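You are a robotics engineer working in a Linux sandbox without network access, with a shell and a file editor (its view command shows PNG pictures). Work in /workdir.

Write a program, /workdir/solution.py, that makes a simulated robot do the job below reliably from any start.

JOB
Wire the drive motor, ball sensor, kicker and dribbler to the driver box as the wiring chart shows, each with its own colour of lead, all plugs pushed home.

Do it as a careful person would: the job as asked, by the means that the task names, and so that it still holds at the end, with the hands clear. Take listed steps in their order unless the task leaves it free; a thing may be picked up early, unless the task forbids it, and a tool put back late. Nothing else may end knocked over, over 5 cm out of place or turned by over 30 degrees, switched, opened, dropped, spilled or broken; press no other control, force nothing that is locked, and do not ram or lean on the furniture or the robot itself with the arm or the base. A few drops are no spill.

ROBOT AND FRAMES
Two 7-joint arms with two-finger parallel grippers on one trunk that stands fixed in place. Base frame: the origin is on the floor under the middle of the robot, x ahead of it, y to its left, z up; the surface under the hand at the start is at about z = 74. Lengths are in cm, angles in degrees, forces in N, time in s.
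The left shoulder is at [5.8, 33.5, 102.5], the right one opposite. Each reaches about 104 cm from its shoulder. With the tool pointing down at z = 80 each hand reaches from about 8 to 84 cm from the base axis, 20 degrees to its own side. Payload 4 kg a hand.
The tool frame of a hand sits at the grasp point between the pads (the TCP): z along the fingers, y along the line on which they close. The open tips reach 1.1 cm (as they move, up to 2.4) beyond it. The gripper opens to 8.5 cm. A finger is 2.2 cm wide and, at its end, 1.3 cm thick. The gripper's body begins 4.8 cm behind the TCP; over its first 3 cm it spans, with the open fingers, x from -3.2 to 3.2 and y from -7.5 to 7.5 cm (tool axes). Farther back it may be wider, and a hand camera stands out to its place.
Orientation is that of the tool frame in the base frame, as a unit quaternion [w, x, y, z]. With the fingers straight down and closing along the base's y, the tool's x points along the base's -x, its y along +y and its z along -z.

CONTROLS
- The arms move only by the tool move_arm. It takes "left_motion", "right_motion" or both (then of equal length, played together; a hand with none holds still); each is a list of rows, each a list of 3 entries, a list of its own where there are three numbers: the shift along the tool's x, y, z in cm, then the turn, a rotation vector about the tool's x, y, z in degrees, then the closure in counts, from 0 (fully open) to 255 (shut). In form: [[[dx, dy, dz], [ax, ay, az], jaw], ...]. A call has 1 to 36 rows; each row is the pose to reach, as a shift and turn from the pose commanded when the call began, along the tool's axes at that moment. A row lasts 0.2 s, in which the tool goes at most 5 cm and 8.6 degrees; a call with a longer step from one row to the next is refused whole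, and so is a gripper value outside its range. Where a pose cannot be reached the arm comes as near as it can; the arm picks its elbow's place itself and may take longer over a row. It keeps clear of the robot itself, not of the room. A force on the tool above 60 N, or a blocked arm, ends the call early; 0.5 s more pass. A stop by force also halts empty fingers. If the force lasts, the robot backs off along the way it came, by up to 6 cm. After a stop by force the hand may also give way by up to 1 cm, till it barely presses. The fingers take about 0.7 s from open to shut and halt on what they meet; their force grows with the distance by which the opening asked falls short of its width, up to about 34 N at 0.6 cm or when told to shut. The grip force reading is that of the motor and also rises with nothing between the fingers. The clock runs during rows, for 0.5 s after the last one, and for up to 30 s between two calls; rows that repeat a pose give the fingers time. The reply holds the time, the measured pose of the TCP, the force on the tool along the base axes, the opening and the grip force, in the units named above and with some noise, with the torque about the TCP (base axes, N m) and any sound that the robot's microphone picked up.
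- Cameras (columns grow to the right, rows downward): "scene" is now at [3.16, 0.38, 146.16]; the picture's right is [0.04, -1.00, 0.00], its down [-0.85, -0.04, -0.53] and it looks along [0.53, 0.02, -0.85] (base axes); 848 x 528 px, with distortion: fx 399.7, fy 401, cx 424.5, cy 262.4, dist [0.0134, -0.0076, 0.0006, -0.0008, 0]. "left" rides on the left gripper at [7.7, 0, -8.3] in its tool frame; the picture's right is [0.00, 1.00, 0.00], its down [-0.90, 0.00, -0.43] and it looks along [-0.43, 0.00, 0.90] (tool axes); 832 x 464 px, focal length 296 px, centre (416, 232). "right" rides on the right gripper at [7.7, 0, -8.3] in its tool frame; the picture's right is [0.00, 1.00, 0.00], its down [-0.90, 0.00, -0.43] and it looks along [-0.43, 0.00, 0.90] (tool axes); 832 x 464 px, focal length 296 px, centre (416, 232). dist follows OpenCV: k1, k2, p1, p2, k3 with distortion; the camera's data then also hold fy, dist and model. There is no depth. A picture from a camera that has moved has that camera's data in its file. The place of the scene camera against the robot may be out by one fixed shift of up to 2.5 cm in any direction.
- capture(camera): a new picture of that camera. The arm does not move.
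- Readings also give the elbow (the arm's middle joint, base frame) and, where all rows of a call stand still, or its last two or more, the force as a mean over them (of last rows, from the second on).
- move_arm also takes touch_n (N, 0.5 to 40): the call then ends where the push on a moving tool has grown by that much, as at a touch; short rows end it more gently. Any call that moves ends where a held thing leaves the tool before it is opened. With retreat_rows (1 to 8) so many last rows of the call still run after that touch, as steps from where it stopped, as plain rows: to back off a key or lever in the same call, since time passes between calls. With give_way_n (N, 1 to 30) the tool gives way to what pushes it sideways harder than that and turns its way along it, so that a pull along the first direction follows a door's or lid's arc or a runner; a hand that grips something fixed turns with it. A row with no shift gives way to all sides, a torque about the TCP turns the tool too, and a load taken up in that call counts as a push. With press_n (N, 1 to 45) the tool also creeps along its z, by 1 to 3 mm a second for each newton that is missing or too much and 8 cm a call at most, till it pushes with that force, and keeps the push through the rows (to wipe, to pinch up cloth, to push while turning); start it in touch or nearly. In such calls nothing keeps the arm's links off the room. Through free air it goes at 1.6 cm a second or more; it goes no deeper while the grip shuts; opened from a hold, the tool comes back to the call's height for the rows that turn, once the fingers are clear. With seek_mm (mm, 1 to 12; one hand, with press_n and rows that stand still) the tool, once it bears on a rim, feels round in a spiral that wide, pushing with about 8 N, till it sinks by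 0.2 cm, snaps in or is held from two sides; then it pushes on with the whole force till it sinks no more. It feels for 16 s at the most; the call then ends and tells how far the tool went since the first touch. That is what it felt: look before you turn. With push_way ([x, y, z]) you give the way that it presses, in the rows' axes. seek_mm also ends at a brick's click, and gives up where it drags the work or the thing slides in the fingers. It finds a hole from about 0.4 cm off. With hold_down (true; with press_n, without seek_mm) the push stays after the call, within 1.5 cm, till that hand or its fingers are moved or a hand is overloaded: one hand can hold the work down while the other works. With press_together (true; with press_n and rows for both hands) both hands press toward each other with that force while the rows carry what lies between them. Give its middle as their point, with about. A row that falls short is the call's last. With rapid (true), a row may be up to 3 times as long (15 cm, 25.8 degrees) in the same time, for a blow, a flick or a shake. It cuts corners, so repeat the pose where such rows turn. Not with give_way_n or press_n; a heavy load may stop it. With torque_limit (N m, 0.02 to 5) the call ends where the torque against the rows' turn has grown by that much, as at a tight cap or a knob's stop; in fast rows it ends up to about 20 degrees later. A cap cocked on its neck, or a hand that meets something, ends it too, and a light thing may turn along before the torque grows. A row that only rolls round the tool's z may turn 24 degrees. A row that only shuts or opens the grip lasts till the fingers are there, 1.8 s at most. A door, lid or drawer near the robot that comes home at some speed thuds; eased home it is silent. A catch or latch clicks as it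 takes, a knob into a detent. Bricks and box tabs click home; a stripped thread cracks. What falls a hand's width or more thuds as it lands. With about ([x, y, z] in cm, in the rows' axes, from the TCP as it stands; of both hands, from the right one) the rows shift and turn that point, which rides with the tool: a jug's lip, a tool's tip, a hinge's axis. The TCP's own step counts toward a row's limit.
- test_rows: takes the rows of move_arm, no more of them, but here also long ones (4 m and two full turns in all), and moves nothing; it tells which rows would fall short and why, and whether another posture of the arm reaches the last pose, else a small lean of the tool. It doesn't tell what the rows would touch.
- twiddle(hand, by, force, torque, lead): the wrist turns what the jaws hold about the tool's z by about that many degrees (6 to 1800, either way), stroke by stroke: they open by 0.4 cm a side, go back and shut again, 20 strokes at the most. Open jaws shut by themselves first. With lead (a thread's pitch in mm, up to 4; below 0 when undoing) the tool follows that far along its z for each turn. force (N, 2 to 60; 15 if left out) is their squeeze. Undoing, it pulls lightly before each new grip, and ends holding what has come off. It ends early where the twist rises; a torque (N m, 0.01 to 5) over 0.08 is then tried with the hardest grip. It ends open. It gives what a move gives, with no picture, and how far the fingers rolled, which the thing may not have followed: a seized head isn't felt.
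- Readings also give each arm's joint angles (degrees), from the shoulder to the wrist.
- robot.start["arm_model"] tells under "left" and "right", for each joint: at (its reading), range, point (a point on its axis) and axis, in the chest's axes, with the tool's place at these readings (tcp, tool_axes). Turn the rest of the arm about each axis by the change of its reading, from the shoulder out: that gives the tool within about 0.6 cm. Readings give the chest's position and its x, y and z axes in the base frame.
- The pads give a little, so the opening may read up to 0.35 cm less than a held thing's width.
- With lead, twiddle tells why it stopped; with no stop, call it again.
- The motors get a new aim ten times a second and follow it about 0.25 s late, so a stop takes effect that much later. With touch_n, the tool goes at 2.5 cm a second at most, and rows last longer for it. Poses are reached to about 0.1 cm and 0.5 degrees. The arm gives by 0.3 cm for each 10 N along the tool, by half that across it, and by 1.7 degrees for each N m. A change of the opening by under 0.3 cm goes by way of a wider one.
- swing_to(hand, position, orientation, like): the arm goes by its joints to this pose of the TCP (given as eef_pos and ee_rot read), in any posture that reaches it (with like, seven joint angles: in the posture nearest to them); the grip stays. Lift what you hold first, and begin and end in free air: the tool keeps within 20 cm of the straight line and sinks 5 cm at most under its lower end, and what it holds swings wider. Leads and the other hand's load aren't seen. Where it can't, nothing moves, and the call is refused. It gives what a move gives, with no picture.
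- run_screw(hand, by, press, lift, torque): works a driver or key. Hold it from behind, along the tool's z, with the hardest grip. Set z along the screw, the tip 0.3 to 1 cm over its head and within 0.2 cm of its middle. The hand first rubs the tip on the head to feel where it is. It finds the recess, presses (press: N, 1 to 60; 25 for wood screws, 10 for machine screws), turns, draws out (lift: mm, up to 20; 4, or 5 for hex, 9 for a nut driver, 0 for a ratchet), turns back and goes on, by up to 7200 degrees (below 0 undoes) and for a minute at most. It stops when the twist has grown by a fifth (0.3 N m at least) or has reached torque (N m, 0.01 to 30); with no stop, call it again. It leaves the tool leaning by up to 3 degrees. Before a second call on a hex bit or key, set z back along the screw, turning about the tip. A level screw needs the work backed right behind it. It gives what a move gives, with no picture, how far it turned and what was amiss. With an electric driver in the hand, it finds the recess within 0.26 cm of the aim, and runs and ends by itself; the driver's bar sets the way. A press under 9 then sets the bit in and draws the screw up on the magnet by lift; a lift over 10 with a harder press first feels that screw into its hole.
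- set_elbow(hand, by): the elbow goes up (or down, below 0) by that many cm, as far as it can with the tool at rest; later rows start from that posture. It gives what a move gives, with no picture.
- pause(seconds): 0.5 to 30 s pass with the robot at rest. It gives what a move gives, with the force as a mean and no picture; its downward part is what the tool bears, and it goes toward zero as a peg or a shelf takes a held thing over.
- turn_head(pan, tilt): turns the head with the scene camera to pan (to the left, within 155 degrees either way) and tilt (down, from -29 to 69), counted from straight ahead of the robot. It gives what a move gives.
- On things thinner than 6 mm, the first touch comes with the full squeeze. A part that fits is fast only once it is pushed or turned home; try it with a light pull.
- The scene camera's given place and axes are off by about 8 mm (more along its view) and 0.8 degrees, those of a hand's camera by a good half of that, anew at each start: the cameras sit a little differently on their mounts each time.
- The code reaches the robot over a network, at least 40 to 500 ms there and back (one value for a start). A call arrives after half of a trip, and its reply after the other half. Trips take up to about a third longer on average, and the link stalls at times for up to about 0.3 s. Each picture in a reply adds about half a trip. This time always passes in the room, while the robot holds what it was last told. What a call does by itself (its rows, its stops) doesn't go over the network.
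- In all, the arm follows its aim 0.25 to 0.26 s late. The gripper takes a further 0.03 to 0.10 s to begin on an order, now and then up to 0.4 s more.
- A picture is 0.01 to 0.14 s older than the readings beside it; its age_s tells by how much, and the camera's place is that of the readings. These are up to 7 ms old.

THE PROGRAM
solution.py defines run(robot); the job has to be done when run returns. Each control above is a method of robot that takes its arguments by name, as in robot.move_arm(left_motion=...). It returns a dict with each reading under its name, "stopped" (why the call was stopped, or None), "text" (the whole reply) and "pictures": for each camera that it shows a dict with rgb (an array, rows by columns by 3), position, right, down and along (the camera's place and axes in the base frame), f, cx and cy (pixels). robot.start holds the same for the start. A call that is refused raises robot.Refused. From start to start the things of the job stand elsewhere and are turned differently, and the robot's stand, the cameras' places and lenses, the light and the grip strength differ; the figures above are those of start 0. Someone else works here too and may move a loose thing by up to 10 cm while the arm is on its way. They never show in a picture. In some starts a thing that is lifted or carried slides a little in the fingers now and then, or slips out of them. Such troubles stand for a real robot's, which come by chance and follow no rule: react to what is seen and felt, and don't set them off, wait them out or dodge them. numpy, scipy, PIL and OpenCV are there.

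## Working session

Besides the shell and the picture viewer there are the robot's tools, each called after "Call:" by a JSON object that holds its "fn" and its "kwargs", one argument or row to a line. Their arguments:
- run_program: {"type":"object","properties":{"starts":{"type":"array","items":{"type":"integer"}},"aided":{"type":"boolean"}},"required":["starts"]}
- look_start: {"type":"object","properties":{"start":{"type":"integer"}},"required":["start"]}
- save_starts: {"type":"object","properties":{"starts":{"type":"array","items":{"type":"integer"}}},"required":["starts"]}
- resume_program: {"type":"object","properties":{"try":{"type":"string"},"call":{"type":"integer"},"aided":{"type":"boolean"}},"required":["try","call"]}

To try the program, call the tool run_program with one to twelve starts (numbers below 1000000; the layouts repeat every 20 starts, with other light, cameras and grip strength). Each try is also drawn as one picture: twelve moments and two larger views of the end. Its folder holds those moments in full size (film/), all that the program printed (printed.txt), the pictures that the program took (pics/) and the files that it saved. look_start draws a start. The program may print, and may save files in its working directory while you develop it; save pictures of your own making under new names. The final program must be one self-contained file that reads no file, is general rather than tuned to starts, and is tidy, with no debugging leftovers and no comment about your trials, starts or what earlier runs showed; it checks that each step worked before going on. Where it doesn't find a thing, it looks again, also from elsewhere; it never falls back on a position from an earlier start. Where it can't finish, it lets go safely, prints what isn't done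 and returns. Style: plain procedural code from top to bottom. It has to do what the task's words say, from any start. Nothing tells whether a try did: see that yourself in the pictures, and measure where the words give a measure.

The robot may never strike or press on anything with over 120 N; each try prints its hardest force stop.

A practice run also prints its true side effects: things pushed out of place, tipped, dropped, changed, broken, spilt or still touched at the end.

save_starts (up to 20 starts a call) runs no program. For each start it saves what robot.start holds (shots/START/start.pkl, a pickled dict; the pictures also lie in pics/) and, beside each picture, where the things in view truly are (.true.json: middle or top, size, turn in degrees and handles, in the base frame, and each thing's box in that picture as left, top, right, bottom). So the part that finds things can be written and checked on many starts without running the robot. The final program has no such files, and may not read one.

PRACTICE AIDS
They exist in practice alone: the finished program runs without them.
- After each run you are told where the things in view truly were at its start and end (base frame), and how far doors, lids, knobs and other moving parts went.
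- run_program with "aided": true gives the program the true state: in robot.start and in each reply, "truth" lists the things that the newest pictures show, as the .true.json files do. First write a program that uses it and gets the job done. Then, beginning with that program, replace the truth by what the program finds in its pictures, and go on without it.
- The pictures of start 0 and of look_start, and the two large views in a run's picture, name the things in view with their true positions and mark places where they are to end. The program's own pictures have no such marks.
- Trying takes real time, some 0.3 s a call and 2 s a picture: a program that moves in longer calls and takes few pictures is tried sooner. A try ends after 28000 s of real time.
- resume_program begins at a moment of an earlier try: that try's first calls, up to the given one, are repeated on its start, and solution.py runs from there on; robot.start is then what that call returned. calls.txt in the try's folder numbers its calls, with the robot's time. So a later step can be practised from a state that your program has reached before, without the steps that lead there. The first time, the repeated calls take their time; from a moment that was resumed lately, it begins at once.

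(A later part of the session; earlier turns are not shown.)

```bash
cd /workdir; cat > dev/p1_head.py <<'EOF'
"""Wire the test rig's four devices to its driver box as the wiring chart shows.

Lengths are in cm, angles in degrees. Once the rig is found, places are given in its frame: the
origin lies on the table under the middle of the row of sockets, x points into the sockets, y to
the left and z up. A plug's frame sits in the middle of its body, with x towards its pin.
"""
from itertools import product
from types import SimpleNamespace

import cv2
import numpy as np
from scipy import ndimage
from scipy.optimize import least_squares, linear_sum_assignment
from scipy.sparse.csgraph import dijkstra
from scipy.spatial import ConvexHull
from scipy.spatial.distance import cdist
from scipy.spatial.transform import Rotation

X, Y, Z = np.eye(3)

# The robot.
TABLE_Z = 74.0
SHOULDER = np.array([5.8, 33.5, 102.5])
WRIST_TO_TCP = 31.0
CAMERA_IN_TOOL = np.array([7.7, 0.0, -8.3])
FINGER_ROW = 255                  # the fingers show only below this row of a hand's picture
FULL_GAP = 8.53
PARK = np.array([32.0, 48.0, 110.0])
POSTURE = np.array([-75.0, 42.0, -112.0, 100.0, 39.0, 98.0, 135.0])

# The rig, and the blocks (lowest x, least and greatest |y|, top) that the hand stays out of.
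SOCKETS = np.array([[0.0, y, 4.25] for y in (30.0, 17.0, 5.4, 1.8, -1.8, -5.4, -17.0, -30.0)])
DEVICES, PORTS = (0, 1, 6, 7), (2, 3, 4, 5)
SOCKET_RADIUS = 0.75
RIG_BLOCKS = ((-0.7, 0, 35.8, 1.05), (0.0, 0, 34.5, 7.0), (1.4, 12, 34.5, 10.5),
              (2.2, 12, 34.5, 13.0), (4.4, 0, 12, 9.0), (8.0, 0, 45, 27.0))

# The leads: hue, least saturation and length of the pin for each colour.
HUE = {'red': 2.0, 'yellow': 46.0, 'blue': 221.0, 'green': 135.0}
LEAST_SATURATION = {'red': 0.33, 'yellow': 0.35, 'blue': 0.33, 'green': 0.25}
PIN = {'red': 1.0, 'yellow': 1.4, 'blue': 1.0, 'green': 1.0}
PLUG_HALF = np.array([1.4, 0.7, 0.7])
PLUG_ROUNDING = 0.25
RELIEF_END = -2.4
CABLE_RADIUS = 0.19


class Unfinished(Exception):
    """The job cannot be carried on."""


# ---------------------------------------------------------------- geometry

def turned(order, angles):
    return Rotation.from_euler(order, angles, degrees=True).as_matrix()


def wrapped(angle):
    return (angle + 180.0) % 360.0 - 180.0


def heading(yaw):
    return np.array([np.cos(np.radians(yaw)), np.sin(np.radians(yaw)), 0.0])


def yaw_of(direction):
    return float(np.degrees(np.arctan2(direction[1], direction[0])))


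def tool_axes(angles):
    """Fingers down, the camera behind them as seen along yaw; lean tips the fingers forward."""
    yaw, lean, roll = angles
    return turned('ZXY', [yaw, roll, 180.0 - lean])


def tool_angles(axes):
    yaw, roll, pitch = Rotation.from_matrix(axes @ turned('Y', 180)).as_euler('ZXY', degrees=True)
    return np.array([yaw, -pitch, roll])


def ball(radius, count=60):
    height = np.linspace(-1, 1, count)
    angle = np.arange(count) * np.pi * (3 - np.sqrt(5))
    width = np.sqrt(1 - height ** 2)
    return radius * np.c_[height, width * np.cos(angle), width * np.sin(angle)]


def ring(x, radius, count=16):
    angle = np.arange(count) * 2 * np.pi / count
    return np.c_[np.full(count, x), radius * np.cos(angle), radius * np.sin(angle)]


def plug_parts(colour):
    """Points on the convex parts of a plug: body, strain relief, start of the cable and pin."""
    corners = np.array(list(product((-1, 1), repeat=3))) * (PLUG_HALF - PLUG_ROUNDING)
    return ((corners[:, None] + ball(PLUG_ROUNDING)).reshape(-1, 3),
            np.r_[ring(-PLUG_HALF[0], 0.38), ring(RELIEF_END, 0.26)],
            np.r_[ring(RELIEF_END, CABLE_RADIUS), ring(RELIEF_END - 1, CABLE_RADIUS)],
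            np.r_[ring(PLUG_HALF[0], 0.28), ring(PLUG_HALF[0] + PIN[colour], 0.2)])


def seated_plug(socket):
    return SOCKETS[socket] - PLUG_HALF[0] * X, np.eye(3)


# ---------------------------------------------------------------- moving

def to_rig(hand, point):
    return (np.asarray(point, float) - hand.origin) @ hand.frame


def to_base(hand, point):
    return hand.origin + hand.frame @ point


def reading(job, hand, name):
    return job.now[f'{hand.name}_{name}']


def tool_pose(job, hand):
    w, x, y, z = reading(job, hand, 'ee_rot')
    axes = Rotation.from_quat([x, y, z, w]).as_matrix()
    return to_rig(hand, reading(job, hand, 'eef_pos')), hand.frame.T @ axes


def current_angles(job, hand):
    angles = tool_angles(tool_pose(job, hand)[1])
    angles[0] = hand.yaw + wrapped(angles[0] - hand.yaw)
    return angles


def send_rows(job, hand, rows, **options):
    job.now = job.robot.move_arm(**{f'{hand.name}_motion': rows}, **options)
    return not job.now['stopped']


def move(job, hand, stops, step=3.0, turn=7.0, settle=0, **options):
    """Go straight from stop to stop, each a place and its angles; False if cut short."""
    place, angles = tool_pose(job, hand)[0], current_angles(job, hand)
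    path = []
    for goal, goal_angles in stops:
        shift, change = np.asarray(goal) - place, np.asarray(goal_angles) - angles
        count = int(np.ceil(max(np.linalg.norm(shift) / step, np.linalg.norm(change) / turn, 1)))
        path += [(place + shift * k / count, angles + change * k / count)
                 for k in range(1, count + 1)]
        place, angles = path[-1]
    path += path[-1:] * settle
    while path:
        start, axes = tool_pose(job, hand)
        start_yaw, rows = current_angles(job, hand)[0], []
        while path and len(rows) < 36 and abs(path[0][1][0] - start_yaw) < 150:
            place, angles = path.pop(0)
            rotation = Rotation.from_matrix(axes.T @ tool_axes(angles)).as_rotvec(degrees=True)
            rows.append([((place - start) @ axes).tolist(), rotation.tolist(), hand.jaw])
        hand.yaw = (start_yaw + angles[0]) / 2
        if not send_rows(job, hand, rows, **options):
            return False
        if np.linalg.norm(tool_pose(job, hand)[0] - place) > 1.5:
            return False
    return True


def shift_by(job, hand, shift, **options):
    goal = tool_pose(job, hand)[0] + shift
    return move(job, hand, [(goal, current_angles(job, hand))], **options)


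def line_up(job, hand, place, angles, within=0.05, **options):
    """Go to a pose and take out what is left of the error; False if it is not reached."""
    for _ in range(4):
        if not move(job, hand, [(place, angles)], step=1.0, settle=1, **options):
            return False
        miss = np.linalg.norm(tool_pose(job, hand)[0] - place)
        tilt = np.abs(current_angles(job, hand) - angles).max()
        if miss < within and tilt < 0.6:
            break
    return miss < 0.25 and tilt < 2.0


def jaw_for(gap):
    return int(round(255 * (1 - gap / FULL_GAP)))


def set_gap(job, hand, gap):
    hand.jaw = jaw_for(gap)
    send_rows(job, hand, [[[0, 0, 0], [0, 0, 0], hand.jaw]] * 3)
    return reading(job, hand, 'finger_gap')


def swing(job, hand, place, flipped):
    """Go by the joints to a place in the base frame, elbow out and the wrist as asked."""
    like = POSTURE + (np.array([0, 0, 0, 0, -180, -2 * POSTURE[5], -180]) if flipped else 0)
    try:
        job.now = job.robot.swing_to(hand=hand.name, position=list(map(float, place)),
                                     orientation=[0.0, 0.0, 1.0, 0.0], like=like.tolist())
        hand.yaw = 0.0
    except job.robot.Refused:
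        move(job, hand, [(to_rig(hand, place), (0, 0, 0))])
    hand.flipped = reading(job, hand, 'joint angles')[5] < 0


def rise(job, hand, height):
    """Bring the hand straight up, and out from over the rig."""
    place, angles = tool_pose(job, hand)[0], current_angles(job, hand)
    if place[2] < height - 1:
        above = np.array([place[0], place[1], height])
        upright = (angles[0], 0, 0)
        move(job, hand, [(above, angles), ([min(above[0], -8), above[1], height], upright)])


def park(job, hand, flipped=None):
    flipped = hand.flipped if flipped is None else flipped
    if not hand.parked or flipped != hand.flipped:
        rise(job, hand, 24)
        place = PARK * [1, hand.side, 1]
        if not hand.parked:
            hand.jaw = 0
            move(job, hand, [(to_rig(hand, place), (0, 0, 0))], step=4.0)
        swing(job, hand, place, flipped)
        hand.parked = True


def take_over(job, hand, flipped=None):
    """Make this hand the working one, with the other out of the way."""
    for other in job.hands:
        if other is not hand:
            park(job, other)
    if flipped is not None and flipped != hand.flipped:
        park(job, hand, flipped)
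    hand.parked = False

EOF
cat > dev/p2_see.py <<'EOF'

# ---------------------------------------------------------------- pictures

def look(job, hand):
    picture = job.robot.capture(camera=hand.name)['pictures'][hand.name]
    return make_view(hand, picture)


def make_view(hand, picture):
    rgb = picture['rgb'].astype(np.float32)
    pixels = rgb[::4, ::4].reshape(-1, 3)
    level = pixels.mean(1)
    grey = (level > np.median(level)) & (np.ptp(pixels, axis=1) < 0.3 * level)
    if grey.sum() > 100:
        rgb /= np.median(pixels[grey] / level[grey, None], axis=0)
    view = SimpleNamespace(picture=picture, rgb=rgb, grey=rgb.mean(2), f=picture['f'],
                           middle=np.array([picture['cx'], picture['cy']]) - 0.5)
    view.place, view.axes = camera_pose(hand, picture)
    hue = cv2.cvtColor(rgb, cv2.COLOR_RGB2HSV)[..., 0]
    saturation = np.ptp(rgb, axis=2) / (rgb.max(2) + 10)
    view.masks = {colour: (np.abs(wrapped(hue - HUE[colour])) < 18)
                  & (saturation > LEAST_SATURATION[colour]) for colour in HUE}
    view.masks['yellow'] &= hue > 41.5 - 10 * (saturation - 0.38)       # the wood is browner
    view.leads = np.any(list(view.masks.values()), axis=0)
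    return view


def camera_pose(hand, picture):
    """Place and axes of a hand's camera, put right by what is known of its mount."""
    axes = np.array([picture['right'], picture['down'], picture['along']], float).T
    place = picture['position'] - hand.camera_offset + axes @ hand.mount[:3]
    return to_rig(hand, place), hand.frame.T @ axes @ turned('XYZ', hand.mount[3:])


def project(view, points):
    local = (points - view.place) @ view.axes
    return view.middle + view.f * local[..., :2] / np.maximum(local[..., 2:], 0.1)


def in_picture(view, pixels, margin=0):
    limit = np.array(view.grey.shape[::-1]) - 1 - margin
    return np.all((pixels >= margin) & (pixels <= limit), axis=-1)


def sample(image, pixels):
    return ndimage.map_coordinates(image, [pixels[..., 1], pixels[..., 0]], float, order=1)


def plane_points(middle, across, down, half_width, half_height, pitch):
    u = np.arange(-round(half_width / pitch), round(half_width / pitch) + 1) * pitch
    v = np.arange(-round(half_height / pitch), round(half_height / pitch) + 1) * pitch
    return middle + u[None, :, None] * across + v[:, None, None] * down


# ---------------------------------------------------------------- finding the rig

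def find_socket(view, guess, across, reach):
    """The pixel of the middle of the socket's dark disc near this place, or None."""
    grid = plane_points(guess, across, Z, reach + 1.1, reach + 1.1, 0.05)
    radius = np.linalg.norm(plane_points(np.zeros(3), X, Y, 1.1, 1.1, 0.05), axis=2)
    disc = np.where(radius > SOCKET_RADIUS, 1.0, 0.3 * (np.abs(radius - 0.3) < 0.08))
    patch = sample(view.grey, project(view, grid))
    match = cv2.matchTemplate(patch.astype(np.float32), disc.astype(np.float32),
                              cv2.TM_CCOEFF_NORMED)
    _, likeness, _, (column, row) = cv2.minMaxLoc(match)
    middle = grid[row + len(disc) // 2, column + len(disc) // 2]
    if likeness < 0.75 or not in_picture(view, project(view, middle), 15):
        return None
    spokes = ring(0, 1, 48)[:, 1:]
    terms = np.c_[spokes, np.ones(len(spokes))]
    rays = (spokes @ [across, Z])[:, None] * np.linspace(0.5, 1.0, 26)[:, None]
    for _ in range(3):
        shade = sample(view.grey, project(view, middle + rays))
        dark, light = np.median(shade[:, :4]), np.median(shade[:, -3:])
        if light - dark < 8:
            return None
        rim = 1.01 - 0.02 * np.clip((shade - dark) / (light - dark), 0, 1).sum(1)
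        circle = np.linalg.lstsq(terms, rim, rcond=None)[0]
        middle = middle + circle[:2] @ [across, Z]
    is_round = np.std(rim - terms @ circle) < 0.04 and abs(circle[2] - SOCKET_RADIUS) < 0.1
    return project(view, middle) if is_round else None


def find_rig(view):
    """Origin and yaw, in the view's frame, at which the row of sockets shows, or None."""
    shade = np.log(view.grey + 10)
    spots = np.clip(ndimage.gaussian_filter(shade, 6) - ndimage.gaussian_filter(shade, 2), 0, 0.25)
    places = plane_points(np.array([58.0, 0, SOCKETS[0, 2]]), Y, X, 25, 18, 0.3)
    guesses = []
    for yaw in np.arange(-25, 25.1, 0.6):
        score = sum(sample(spots, project(view, places + offset))
                    for offset in SOCKETS[:, 1:2] * heading(yaw + 90))
        for _ in range(2):
            row, column = np.unravel_index(score.argmax(), score.shape)
            guesses.append((score[row, column], yaw, places[row, column] * [1, 1, 0]))
            score[max(row - 4, 0):row + 5, max(column - 4, 0):column + 5] = 0
    best, most = None, 5
    for _, yaw, origin in sorted(guesses, key=lambda guess: -guess[0])[:20]:
        count = sum(find_socket(view, origin + turned('Z', yaw) @ socket, heading(yaw + 90), 0.6)
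                    is not None for socket in SOCKETS)
        if count > most:
            best, most = (origin, yaw), count
    return best


def locate_rig(job):
    for place, lean in (([34, 8, 26], 30), ([30, 20, 32], 28), ([40, 4, 24], 35)):
        for hand in job.hands:
            take_over(job, hand)
            move(job, hand, [(np.array(place) * [1, hand.side, 1], (0, lean, 0))], settle=1)
            found = find_rig(look(job, hand))
            if found:
                origin = to_base(hand, found[0])
                for each in job.hands:
                    each.origin, each.frame = origin, turned('Z', found[1])
                return
    raise Unfinished('the sockets were not found')


def fit_mount(hand, views, reach):
    """Fit the camera's mount and the rig's frame to the sockets seen; gives the miss in pixels."""
    seen = [(view, socket, pixel) for view in views for socket in SOCKETS
            if (pixel := find_socket(view, socket, Y, reach)) is not None]
    if len(seen) < 16:
        return np.inf

    def misses(values):
        hand.mount, hand.origin, hand.frame = values[:6], values[6:9], turned('Z', values[9])
        for view in views:
            view.place, view.axes = camera_pose(hand, view.picture)
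        return np.concatenate([project(view, socket) - pixel for view, socket, pixel in seen]
                              + [0.1 * values[:6]])

    start = np.r_[hand.mount, hand.origin, yaw_of(hand.frame[:, 0])]
    fitted = least_squares(misses, start, loss='soft_l1', f_scale=0.3).x
    return float(np.median(np.abs(misses(fitted))))


def calibrate(job, hand):
    """Show the sockets to a hand's camera from several sides; gives the views."""
    take_over(job, hand)
    poses = (([-16, 14, 22], 0, 22), ([-11, 24, 12], 0, 30), ([-9, 18, 16], 0, 0),
             ([-10, 8, 11], -38, 18), ([-10, 8, 11], 38, 18), ([-9, 3, 10], 0, 35))
    views, offsets = [], []
    for lift in (0, 3):
        for place, yaw, lean in poses:
            goal = np.array(place) * [1, hand.side, 1] + lift * (Z - X)
            move(job, hand, [(goal, (yaw * hand.side, lean, 0))], settle=2)
            views.append(look(job, hand))
            tcp, axes = tool_pose(job, hand)
            offsets.append(views[-1].picture['position'] - to_base(hand, tcp + axes @ CAMERA_IN_TOOL))
        hand.camera_offset = np.mean(offsets, axis=0)
        fit_mount(hand, views, 1.6)
        miss = fit_mount(hand, views, 0.4)
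        print(f'{hand.name} camera set on the sockets to {miss:.2f} px')
        note('mount', hand.mount, hand.origin, yaw_of(hand.frame[:, 0]), hand.camera_offset)
        if miss < 0.4:
            return views
    raise Unfinished(f'the {hand.name} camera does not show the sockets well enough')


# ---------------------------------------------------------------- reading the chart

def inked_span(ink, axis):
    profile = ndimage.uniform_filter1d(ink.max(axis), 3)
    return np.flatnonzero(profile > 0.45 * profile.max())


def lettering(ink, last_letter=False):
    """A line of print cut out tightly and brought to one size, ready to be compared."""
    ink = np.clip(ink - np.percentile(ink, 30), 0, None)
    rows, columns = inked_span(ink, 1), inked_span(ink, 0)
    if len(rows) < 3 or len(columns) < 3:
        return np.zeros(64 * 16)
    if last_letter:
        columns = columns[np.diff(columns, prepend=0)[1:].argmax() + 1:]
    cut = ink[rows[0]:rows[-1] + 1, columns[0]:columns[-1] + 1]
    cut = ndimage.gaussian_filter(cv2.resize(cut, (64, 16), interpolation=cv2.INTER_AREA), 0.8)
    cut = cut.ravel() - cut.mean()
    return cut / (np.linalg.norm(cut) + 1e-9)


def socket_label(views, socket):
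    """What is printed over a socket, from the view that shows it largest."""
    half_width, height, half_height = (1.0, 1.7, 0.8) if socket in PORTS else (4.0, 1.5, 0.6)
    grid = plane_points(SOCKETS[socket] + height * Z, -Y, -Z, half_width, half_height, 0.04)

    def size(view):
        corners = project(view, grid[[0, 0, -1, -1], [0, -1, -1, 0]])
        clear = in_picture(view, corners).all() and corners[:, 1].max() < FINGER_ROW + 10
        return clear * cv2.contourArea(corners.astype(np.float32))

    view = max(views, key=size)
    return lettering(-sample(view.grey, project(view, grid)))


def chart_field(view, fields, pixel, port):
    """The white print in the chart's dark field at this pixel, or None."""
    number = fields[int(pixel[1]), int(pixel[0])] if in_picture(view, pixel) else 0
    if not number:
        return None
    hull = cv2.convexHull(np.argwhere(fields == number)[:, ::-1].astype(np.int32))[:, 0]
    slant = hull @ np.array([[1, -1, -1, 1], [2, 2, -2, -2]])       # the picture is upside down
    corners = hull[slant.argmax(0)].astype(np.float32)
    area = cv2.contourArea(corners)
    if area < 300 or area < 0.85 * cv2.contourArea(hull) or hull[:, 1].max() > FINGER_ROW + 25:
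        return None
    warp = cv2.getPerspectiveTransform(corners, np.float32([[0, 0], [240, 0], [240, 64], [0, 64]]))
    return lettering(cv2.warpPerspective(view.grey, warp, (240, 64))[8:-8, 7:-7], port)


def chart_rows(view):
    """For each colour of line on the chart, the print at its left and at its right end."""
    rows = {}
    for colour in HUE:
        blobs, _ = ndimage.label(view.masks[colour])
        for number, box in enumerate(ndimage.find_objects(blobs), 1):
            if box[1].stop - box[1].start < 40 or colour in rows:
                continue
            pixels = np.argwhere(blobs == number)[:, ::-1].astype(float)
            middle = pixels.mean(0)
            along = np.linalg.svd(pixels - middle, full_matrices=False)[2][0]
            along *= np.sign(along[0])
            run = (pixels - middle) @ along
            paper = np.percentile(sample(view.grey, pixels + [0, 0.12 * np.ptp(run)]), 80)
            fields, _ = ndimage.label(ndimage.binary_opening(ndimage.binary_fill_holes(
                (view.grey < 0.5 * paper) & ~view.leads), np.ones((5, 5))))
            name = chart_field(view, fields, middle + along * (run.max() + 6), False)
            port = chart_field(view, fields, middle + along * (run.min() - 6), True)
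            if name is not None and port is not None:
                rows[colour] = name, port
    return rows


def match_labels(printed, labels):
    """Which label each print is, or None unless each is clearly most like its own."""
    likeness = np.array(printed) @ np.array(labels).T
    order = linear_sum_assignment(-likeness)[1]
    note('likeness', likeness)
    clear = (order == likeness.argmax(1)).all() and likeness.max(1).min() > 0.4
    return order if clear else None


def read_chart(job, views):
    """The device's and the port's socket for each colour, by the words on chart and boxes."""
    labels = [socket_label(views, socket) for socket in range(len(SOCKETS))]
    for place, lean in (([-8, 8, 21], 58), ([-14, 14, 24], 55), ([-4, 2, 20], 62)):
        for hand in sorted(job.hands, key=lambda hand: hand.parked):
            take_over(job, hand)
            rise(job, hand, 18)
            move(job, hand, [(np.array(place) * [1, hand.side, 1], (0, lean, 0))], settle=1)
            rows = chart_rows(look(job, hand))
            move(job, hand, [([-16, place[1] * hand.side, 26], (0, 10, 0))])
            if len(rows) < len(HUE):
                continue
            devices = match_labels([row[0] for row in rows.values()], [labels[s] for s in DEVICES])
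            ports = match_labels([row[1] for row in rows.values()], [labels[s] for s in PORTS])
            if devices is not None and ports is not None:
                return {colour: sorted((DEVICES[device], PORTS[port]))
                        for colour, device, port in zip(rows, devices, ports)}
    raise Unfinished('the wiring chart could not be read')

EOF
cat > dev/hook.py <<'EOF'


# ---- development only
import pickle as _pickle, time as _time
_log = []
def note(*a):
    print('  #', *[np.round(v, 2).tolist() if isinstance(v, (np.ndarray, float, np.floating)) else v for v in a])
class _Rec:
    def __init__(self, robot):
        self._r = robot; self.start = robot.start; self.Refused = robot.Refused; self.n = 0
    def __getattr__(self, name):
        def call(**kw):
            self.n += 1
            try:
                r = getattr(self._r, name)(**kw)
            except self._r.Refused as e:
                _log.append((name, kw, str(e))); print('  # refused', self.n, name, e); raise
            s = dict(r); s['pictures'] = {c: dict(p, rgb=cv2.imencode('.png', p['rgb'])[1]) for c, p in r.get('pictures', {}).items()}
            _log.append((name, kw, s))
            if r.get('stopped'): print('  # stopped', self.n, r['stopped'][:110])
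            if name == 'capture': print('  # pic', sum(l[0] == 'capture' for l in _log) - 1, 'call', self.n)
            return r
        return call
_run = run
def run(robot):
    t = _time.time()
    try:
        _run(_Rec(robot))
    finally:
        _pickle.dump(({k: v for k, v in robot.start.items() if k != 'pictures'}, _log), open('log.pkl', 'wb'))
        print('  # wall', round(_time.time() - t), 'cpu', round(_time.process_time()))
EOF
cat > dev/t_main.py <<'EOF'

def new_hand(name, side, start):
    return SimpleNamespace(name=name, side=side, jaw=0, yaw=0.0, parked=False,
                           flipped=start[f'{name}_joint angles'][5] < 0, origin=TABLE_Z * Z,
                           frame=np.eye(3), mount=np.zeros(6), camera_offset=np.zeros(3))

def run(robot):
    hands = [new_hand('left', 1, robot.start), new_hand('right', -1, robot.start)]
    job = SimpleNamespace(robot=robot, now=robot.start, hands=hands)
    for hand in hands:
        park(job, hand, True)
        note(hand.name, job.now['time'], reading(job, hand, 'joint angles'), reading(job, hand, 'elbow'))
    locate_rig(job)
    views = [view for hand in hands for view in calibrate(job, hand)]
    try:
        print(read_chart(job, views))
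    except Unfinished as e:
        print(e)
    hand = hands[1]
    take_over(job, hand)
    move(job, hand, [([-20, -8, 38], (0, 0, 0))], settle=1)
    look(job, hand)
    note(hand.name, job.now['time'], reading(job, hand, 'joint angles'), reading(job, hand, 'elbow'))
EOF
cat dev/p1_head.py dev/p2_see.py dev/t_main.py dev/hook.py > solution.py; python3 -c "import solution"
```

```text
(no output)
```

Call:
{"fn": "run_program", "kwargs": {
  "starts": [3,13]
}}

```text
start 3: the program ran to its end; ended at 180 s after 86 calls; force stops 0; side effects: none; picture: runs/007_start3/film.png
truly, at the start (base frame, cm): red lead middle [40.5, 6.0, 74.3]; red plug middle [41.1, -7.0, 74.7], turned -99.0 degrees; red plug middle [46.0, -5.8, 74.7], turned 123.0 degrees; yellow lead middle [60.4, -28.4, 74.3]; yellow plug middle [55.4, -16.5, 74.7], turned -80.0 degrees; yellow plug middle [60.4, -15.0, 74.7], turned 39.0 degrees; blue lead middle [49.5, 7.8, 74.3]; blue plug middle [53.1, -4.6, 74.7], turned -66.0 degrees; blue plug middle [57.8, -2.2, 74.7], turned 151.0 degrees; green lead middle [44.7, -29.7, 74.3]; green plug middle [41.5, -17.1, 74.7], turned 175.0 degrees; green plug middle [46.7, -16.9, 74.7], turned 108.0 degrees
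truly, at the end (base frame, cm): red lead middle [40.5, 6.0, 74.3]; red plug middle [41.1, -7.0, 74.7], turned -99.0 degrees; red plug middle [46.0, -5.8, 74.7], turned 123.0 degrees; yellow lead middle [60.4, -28.4, 74.3]; yellow plug middle [55.4, -16.5, 74.7], turned -80.0 degrees; yellow plug middle [60.4, -15.0, 74.7], turned 39.0 degrees; blue lead middle [49.5, 7.8, 74.3]; blue plug middle [53.1, -4.6, 74.7], turned -66.0 degrees; blue plug middle [57.8, -2.2, 74.7], turned 151.0 degrees; green lead middle [44.7, -29.7, 74.3]; green plug middle [41.5, -17.1, 74.7], turned 175.0 degrees; green plug middle [46.7, -16.9, 74.7], turned 108.0 degrees
  # left 19.4 [-87.6, 46.0, -119.6, 96.9, -139.6, -105.6, -28.9] [5.85, 63.05, 132.03]
  # right 35.3 [-87.9, 45.8, -119.5, 96.9, -139.6, -105.4, -28.5] [5.4, -62.49, 132.06]
  # pic 0 call 6
  # pic 1 call 8
  # pic 2 call 10
  # pic 3 call 12
  # pic 4 call 14
  # pic 5 call 16
  # pic 6 call 18
left camera set on the sockets to inf px
  # mount [0.0, 0.0, 0.0, 0.0, 0.0, 0.0] [65.2, -11.7, 74.0] -2.8 [0.11, 0.02, 0.0]
  # pic 7 call 20
  # pic 8 call 22
  # pic 9 call 24
  # pic 10 call 26
  # pic 11 call 28
  # pic 12 call 30
left camera set on the sockets to 0.10 px
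  # mount [0.18, 0.39, 1.69, 0.58, 0.44, 0.01] [64.01, -9.97, 74.0] 0.07 [0.11, 0.03, 0.01]
  # pic 13 call 35
  # pic 14 call 37
  # pic 15 call 39
  # pic 16 call 41
  # pic 17 call 43
  # pic 18 call 45
right camera set on the sockets to inf px
  # mount [-0.45, 4.15, -1.7, 0.0, 3.01, -1.48] [66.24, -10.67, 77.3] 1.19 [-0.09, -0.03, -0.07]
  # pic 19 call 47
  # pic 20 call 49
  # pic 21 call 51
  # pic 22 call 53
  # pic 23 call 55
  # pic 24 call 57
right camera set on the sockets to 0.33 px
  # mount [-0.68, 6.38, -3.31, -0.28, 2.11, -1.48] [66.29, -11.39, 80.06] 1.87 [-0.09, -0.02, -0.07]
  # pic 25 call 60
  # likeness [[0.88, 0.11, 0.08, 0.11], [0.16, 0.22, 0.26, 0.07], [0.23, 0.18, 0.12, -0.09], [0.1, -0.14, -0.11, -0.07]]
  # likeness [[0.24, 0.78, 0.44, 0.17], [-0.01, -0.14, 0.03, 0.88], [0.84, 0.23, 0.05, 0.08], [-0.02, 0.2, 0.13, 0.25]]
  # pic 26 call 65
  # pic 27 call 68
  # pic 28 call 73
  # likeness [[0.8, 0.12, 0.06, 0.11], [0.12, 0.23, 0.25, 0.07], [0.16, 0.19, 0.12, -0.14], [0.12, -0.17, -0.14, -0.08]]
  # likeness [[0.38, 0.86, 0.42, 0.1], [-0.04, -0.17, -0.03, 0.81], [0.85, 0.27, 0.07, 0.17], [-0.08, 0.12, 0.08, 0.28]]
  # pic 29 call 76
  # likeness [[0.82, 0.12, 0.04, 0.05], [0.18, 0.18, 0.23, 0.07], [0.17, 0.15, 0.07, -0.12], [0.29, -0.1, -0.11, 0.8]]
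  # likeness [[0.24, 0.83, 0.45, 0.12], [0.02, -0.09, 0.03, 0.89], [0.85, 0.23, 0.05, 0.12], [-0.17, -0.25, -0.18, -0.36]]
  # pic 30 call 81
the wiring chart could not be read
  # pic 31 call 86
  # right 180.2 [-20.4, 32.6, -81.2, 61.1, -145.7, -109.4, -44.2] [26.32, -41.71, 138.33]
  # wall 179 cpu 17

start 13: the program ran to its end; ended at 174 s after 63 calls; force stops 0; side effects: none; picture: runs/007_start13/film.png
truly, at the start (base frame, cm): red lead middle [23.1, 29.5, 74.3]; red plug middle [22.1, 16.6, 74.7], turned 106.0 degrees; red plug middle [27.3, 17.2, 74.7], turned 54.0 degrees; yellow lead middle [46.4, -23.1, 74.3]; yellow plug middle [42.6, -11.3, 74.7], turned -91.0 degrees; yellow plug middle [47.4, -9.5, 74.7], turned 34.0 degrees; blue lead middle [34.7, 16.6, 74.3]; blue plug middle [37.7, 4.0, 74.7], turned -172.0 degrees; blue plug middle [42.4, 6.2, 74.7], turned 172.0 degrees; green lead middle [28.7, -5.6, 74.3]; green plug middle [28.2, 7.4, 74.7], turned 163.0 degrees; green plug middle [33.3, 6.6, 74.7], turned 96.0 degrees; wiring chart middle [71.4, 6.5, 87.3], turned -82.0 degrees
truly, at the end (base frame, cm): red lead middle [23.1, 29.5, 74.3]; red plug middle [22.1, 16.6, 74.7], turned 106.0 degrees; red plug middle [27.3, 17.2, 74.7], turned 54.0 degrees; yellow lead middle [46.4, -23.1, 74.3]; yellow plug middle [42.6, -11.3, 74.7], turned -91.0 degrees; yellow plug middle [47.4, -9.5, 74.7], turned 34.0 degrees; blue lead middle [34.7, 16.6, 74.3]; blue plug middle [37.7, 4.0, 74.7], turned -172.0 degrees; blue plug middle [42.4, 6.2, 74.7], turned 172.0 degrees; green lead middle [28.7, -5.6, 74.3]; green plug middle [28.2, 7.4, 74.7], turned 163.0 degrees; green plug middle [33.3, 6.6, 74.7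], turned 96.0 degrees
  # left 20.8 [-87.9, 45.8, -119.6, 97.0, -139.6, -105.4, -28.5] [5.55, 63.14, 132.07]
  # refused 4 swing_to it found no way there; nothing moved
  # right 27.5 [-99.9, 31.0, -108.1, 96.8, 29.4, 93.3, 170.9] [1.28, -53.83, 138.94]
  # pic 0 call 7
  # pic 1 call 9
  # pic 2 call 11
  # pic 3 call 13
  # pic 4 call 15
  # pic 5 call 17
  # pic 6 call 19
left camera set on the sockets to 0.07 px
  # mount [-0.18, -0.08, -1.15, 0.04, -0.3, -0.37] [48.94, 4.98, 74.08] -0.08 [0.17, 0.07, -0.02]
  # pic 7 call 24
  # pic 8 call 26
  # pic 9 call 28
  # pic 10 call 30
  # pic 11 call 32
  # pic 12 call 34
right camera set on the sockets to 0.06 px
  # mount [-0.11, -0.38, -0.5, 0.11, 0.04, 0.56] [48.97, 4.97, 74.04] 0.0 [-0.11, -0.07, -0.09]
  # pic 13 call 37
  # pic 14 call 42
  # pic 15 call 45
  # pic 16 call 50
  # pic 17 call 53
  # pic 18 call 58
  # likeness [[0.77, 0.02, 0.14, 0.25], [0.1, 0.7, 0.18, 0.15], [0.12, 0.07, 0.91, -0.05], [0.3, 0.12, -0.01, 0.71]]
  # likeness [[0.44, 0.6, 0.27, 0.18], [0.06, -0.19, -0.1, 0.85], [0.84, 0.19, -0.01, 0.02], [0.21, 0.49, 0.7, 0.37]]
{'red': [0, 3], 'yellow': [1, 5], 'blue': [2, 6], 'green': [4, 7]}
  # pic 19 call 63
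  # right 173.8 [2.7, 20.9, -72.3, 82.2, 20.1, 91.1, 106.5] [20.41, -33.25, 142.17]
  # wall 159 cpu 13
```

```bash
cd /workdir && ls && ls dev runs && cat dev/p1_head.py
```

```text
dev
pics
runs
shots
solution.py
start0
v
dev:
base.py
cal.py
cal2.py
col.py
hook.py
mont.py
p1_head.py
p2_see.py
plugdim.py
rigdim.py
t_main.py
vis.py

runs:
002_start0
003_start0
004_start0
005_start0
006_start0
007_start13
007_start3
"""Wire the test rig's four devices to its driver box as the wiring chart shows.

Lengths are in cm, angles in degrees. Once the rig is found, places are given in its frame: the
origin lies on the table under the middle of the row of sockets, x points into the sockets, y to
the left and z up. A plug's frame sits in the middle of its body, with x towards its pin.
"""
from itertools import product
from types import SimpleNamespace

import cv2
import numpy as np
from scipy import ndimage
from scipy.optimize import least_squares, linear_sum_assignment
from scipy.sparse.csgraph import dijkstra
from scipy.spatial import ConvexHull
from scipy.spatial.distance import cdist
from scipy.spatial.transform import Rotation

X, Y, Z = np.eye(3)

# The robot.
TABLE_Z = 74.0
SHOULDER = np.array([5.8, 33.5, 102.5])
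WRIST_TO_TCP = 31.0
CAMERA_IN_TOOL = np.array([7.7, 0.0, -8.3])
FINGER_ROW = 255                  # the fingers show only below this row of a hand's picture
FULL_GAP = 8.53
PARK = np.array([32.0, 48.0, 110.0])
POSTURE = np.array([-75.0, 42.0, -112.0, 100.0, 39.0, 98.0, 135.0])

# The rig, and the blocks (lowest x, least and greatest |y|, top) that the hand stays out of.
SOCKETS = np.array([[0.0, y, 4.25] for y in (30.0, 17.0, 5.4, 1.8, -1.8, -5.4, -17.0, -30.0)])
DEVICES, PORTS = (0, 1, 6, 7), (2, 3, 4, 5)
SOCKET_RADIUS = 0.75
RIG_BLOCKS = ((-0.7, 0, 35.8, 1.05), (0.0, 0, 34.5, 7.0), (1.4, 12, 34.5, 10.5),
              (2.2, 12, 34.5, 13.0), (4.4, 0, 12, 9.0), (8.0, 0, 45, 27.0))

# The leads: hue, least saturation and length of the pin for each colour.
HUE = {'red': 2.0, 'yellow': 46.0, 'blue': 221.0, 'green': 135.0}
LEAST_SATURATION = {'red': 0.33, 'yellow': 0.35, 'blue': 0.33, 'green': 0.25}
PIN = {'red': 1.0, 'yellow': 1.4, 'blue': 1.0, 'green': 1.0}
PLUG_HALF = np.array([1.4, 0.7, 0.7])
PLUG_ROUNDING = 0.25
RELIEF_END = -2.4
CABLE_RADIUS = 0.19


class Unfinished(Exception):
    """The job cannot be carried on."""


# ---------------------------------------------------------------- geometry

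def turned(order, angles):
    return Rotation.from_euler(order, angles, degrees=True).as_matrix()


def wrapped(angle):
    return (angle + 180.0) % 360.0 - 180.0


def heading(yaw):
    return np.array([np.cos(np.radians(yaw)), np.sin(np.radians(yaw)), 0.0])


def yaw_of(direction):
    return float(np.degrees(np.arctan2(direction[1], direction[0])))


def tool_axes(angles):
    """Fingers down, the camera behind them as seen along yaw; lean tips the fingers forward."""
    yaw, lean, roll = angles
    return turned('ZXY', [yaw, roll, 180.0 - lean])


def tool_angles(axes):
    yaw, roll, pitch = Rotation.from_matrix(axes @ turned('Y', 180)).as_euler('ZXY', degrees=True)
    return np.array([yaw, -pitch, roll])


def ball(radius, count=60):
    height = np.linspace(-1, 1, count)
    angle = np.arange(count) * np.pi * (3 - np.sqrt(5))
    width = np.sqrt(1 - height ** 2)
    return radius * np.c_[height, width * np.cos(angle), width * np.sin(angle)]


def ring(x, radius, count=16):
    angle = np.arange(count) * 2 * np.pi / count
    return np.c_[np.full(count, x), radius * np.cos(angle), radius * np.sin(angle)]


def plug_parts(colour):
    """Points on the convex parts of a plug: body, strain relief, start of the cable and pin."""
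    corners = np.array(list(product((-1, 1), repeat=3))) * (PLUG_HALF - PLUG_ROUNDING)
    return ((corners[:, None] + ball(PLUG_ROUNDING)).reshape(-1, 3),
            np.r_[ring(-PLUG_HALF[0], 0.38), ring(RELIEF_END, 0.26)],
            np.r_[ring(RELIEF_END, CABLE_RADIUS), ring(RELIEF_END - 1, CABLE_RADIUS)],
            np.r_[ring(PLUG_HALF[0], 0.28), ring(PLUG_HALF[0] + PIN[colour], 0.2)])


def seated_plug(socket):
    return SOCKETS[socket] - PLUG_HALF[0] * X, np.eye(3)


# ---------------------------------------------------------------- moving

def to_rig(hand, point):
    return (np.asarray(point, float) - hand.origin) @ hand.frame


def to_base(hand, point):
    return hand.origin + hand.frame @ point


def reading(job, hand, name):
    return job.now[f'{hand.name}_{name}']


def tool_pose(job, hand):
    w, x, y, z = reading(job, hand, 'ee_rot')
    axes = Rotation.from_quat([x, y, z, w]).as_matrix()
    return to_rig(hand, reading(job, hand, 'eef_pos')), hand.frame.T @ axes


def current_angles(job, hand):
    angles = tool_angles(tool_pose(job, hand)[1])
    angles[0] = hand.yaw + wrapped(angles[0] - hand.yaw)
    return angles


def send_rows(job, hand, rows, **options):
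    job.now = job.robot.move_arm(**{f'{hand.name}_motion': rows}, **options)
    return not job.now['stopped']


def move(job, hand, stops, step=3.0, turn=7.0, settle=0, **options):
    """Go straight from stop to stop, each a place and its angles; False if cut short."""
    place, angles = tool_pose(job, hand)[0], current_angles(job, hand)
    path = []
    for goal, goal_angles in stops:
        shift, change = np.asarray(goal) - place, np.asarray(goal_angles) - angles
        count = int(np.ceil(max(np.linalg.norm(shift) / step, np.linalg.norm(change) / turn, 1)))
        path += [(place + shift * k / count, angles + change * k / count)
                 for k in range(1, count + 1)]
        place, angles = path[-1]
    path += path[-1:] * settle
    while path:
        start, axes = tool_pose(job, hand)
        start_yaw, rows = current_angles(job, hand)[0], []
        while path and len(rows) < 36 and abs(path[0][1][0] - start_yaw) < 150:
            place, angles = path.pop(0)
            rotation = Rotation.from_matrix(axes.T @ tool_axes(angles)).as_rotvec(degrees=True)
            rows.append([((place - start) @ axes).tolist(), rotation.tolist(), hand.jaw])
        hand.yaw = (start_yaw + angles[0]) / 2
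        if not send_rows(job, hand, rows, **options):
            return False
        if np.linalg.norm(tool_pose(job, hand)[0] - place) > 1.5:
            return False
    return True


def shift_by(job, hand, shift, **options):
    goal = tool_pose(job, hand)[0] + shift
    return move(job, hand, [(goal, current_angles(job, hand))], **options)


def line_up(job, hand, place, angles, within=0.05, **options):
    """Go to a pose and take out what is left of the error; False if it is not reached."""
    for _ in range(4):
        if not move(job, hand, [(place, angles)], step=1.0, settle=1, **options):
            return False
        miss = np.linalg.norm(tool_pose(job, hand)[0] - place)
        tilt = np.abs(current_angles(job, hand) - angles).max()
        if miss < within and tilt < 0.6:
            break
    return miss < 0.25 and tilt < 2.0


def jaw_for(gap):
    return int(round(255 * (1 - gap / FULL_GAP)))


def set_gap(job, hand, gap):
    hand.jaw = jaw_for(gap)
    send_rows(job, hand, [[[0, 0, 0], [0, 0, 0], hand.jaw]] * 3)
    return reading(job, hand, 'finger_gap')


def swing(job, hand, place, flipped):
    """Go by the joints to a place in the base frame, elbow out and the wrist as asked."""
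    like = POSTURE + (np.array([0, 0, 0, 0, -180, -2 * POSTURE[5], -180]) if flipped else 0)
    try:
        job.now = job.robot.swing_to(hand=hand.name, position=list(map(float, place)),
                                     orientation=[0.0, 0.0, 1.0, 0.0], like=like.tolist())
        hand.yaw = 0.0
    except job.robot.Refused:
        move(job, hand, [(to_rig(hand, place), (0, 0, 0))])
    hand.flipped = reading(job, hand, 'joint angles')[5] < 0


def rise(job, hand, height):
    """Bring the hand straight up, and out from over the rig."""
    place, angles = tool_pose(job, hand)[0], current_angles(job, hand)
    if place[2] < height - 1:
        above = np.array([place[0], place[1], height])
        upright = (angles[0], 0, 0)
        move(job, hand, [(above, angles), ([min(above[0], -8), above[1], height], upright)])


def park(job, hand, flipped=None):
    flipped = hand.flipped if flipped is None else flipped
    if not hand.parked or flipped != hand.flipped:
        rise(job, hand, 24)
        place = PARK * [1, hand.side, 1]
        if not hand.parked:
            hand.jaw = 0
            move(job, hand, [(to_rig(hand, place), (0, 0, 0))], step=4.0)
        swing(job, hand, place, flipped)
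        hand.parked = True


def take_over(job, hand, flipped=None):
    """Make this hand the working one, with the other out of the way."""
    for other in job.hands:
        if other is not hand:
            park(job, other)
    if flipped is not None and flipped != hand.flipped:
        park(job, hand, flipped)
    hand.parked = False
```

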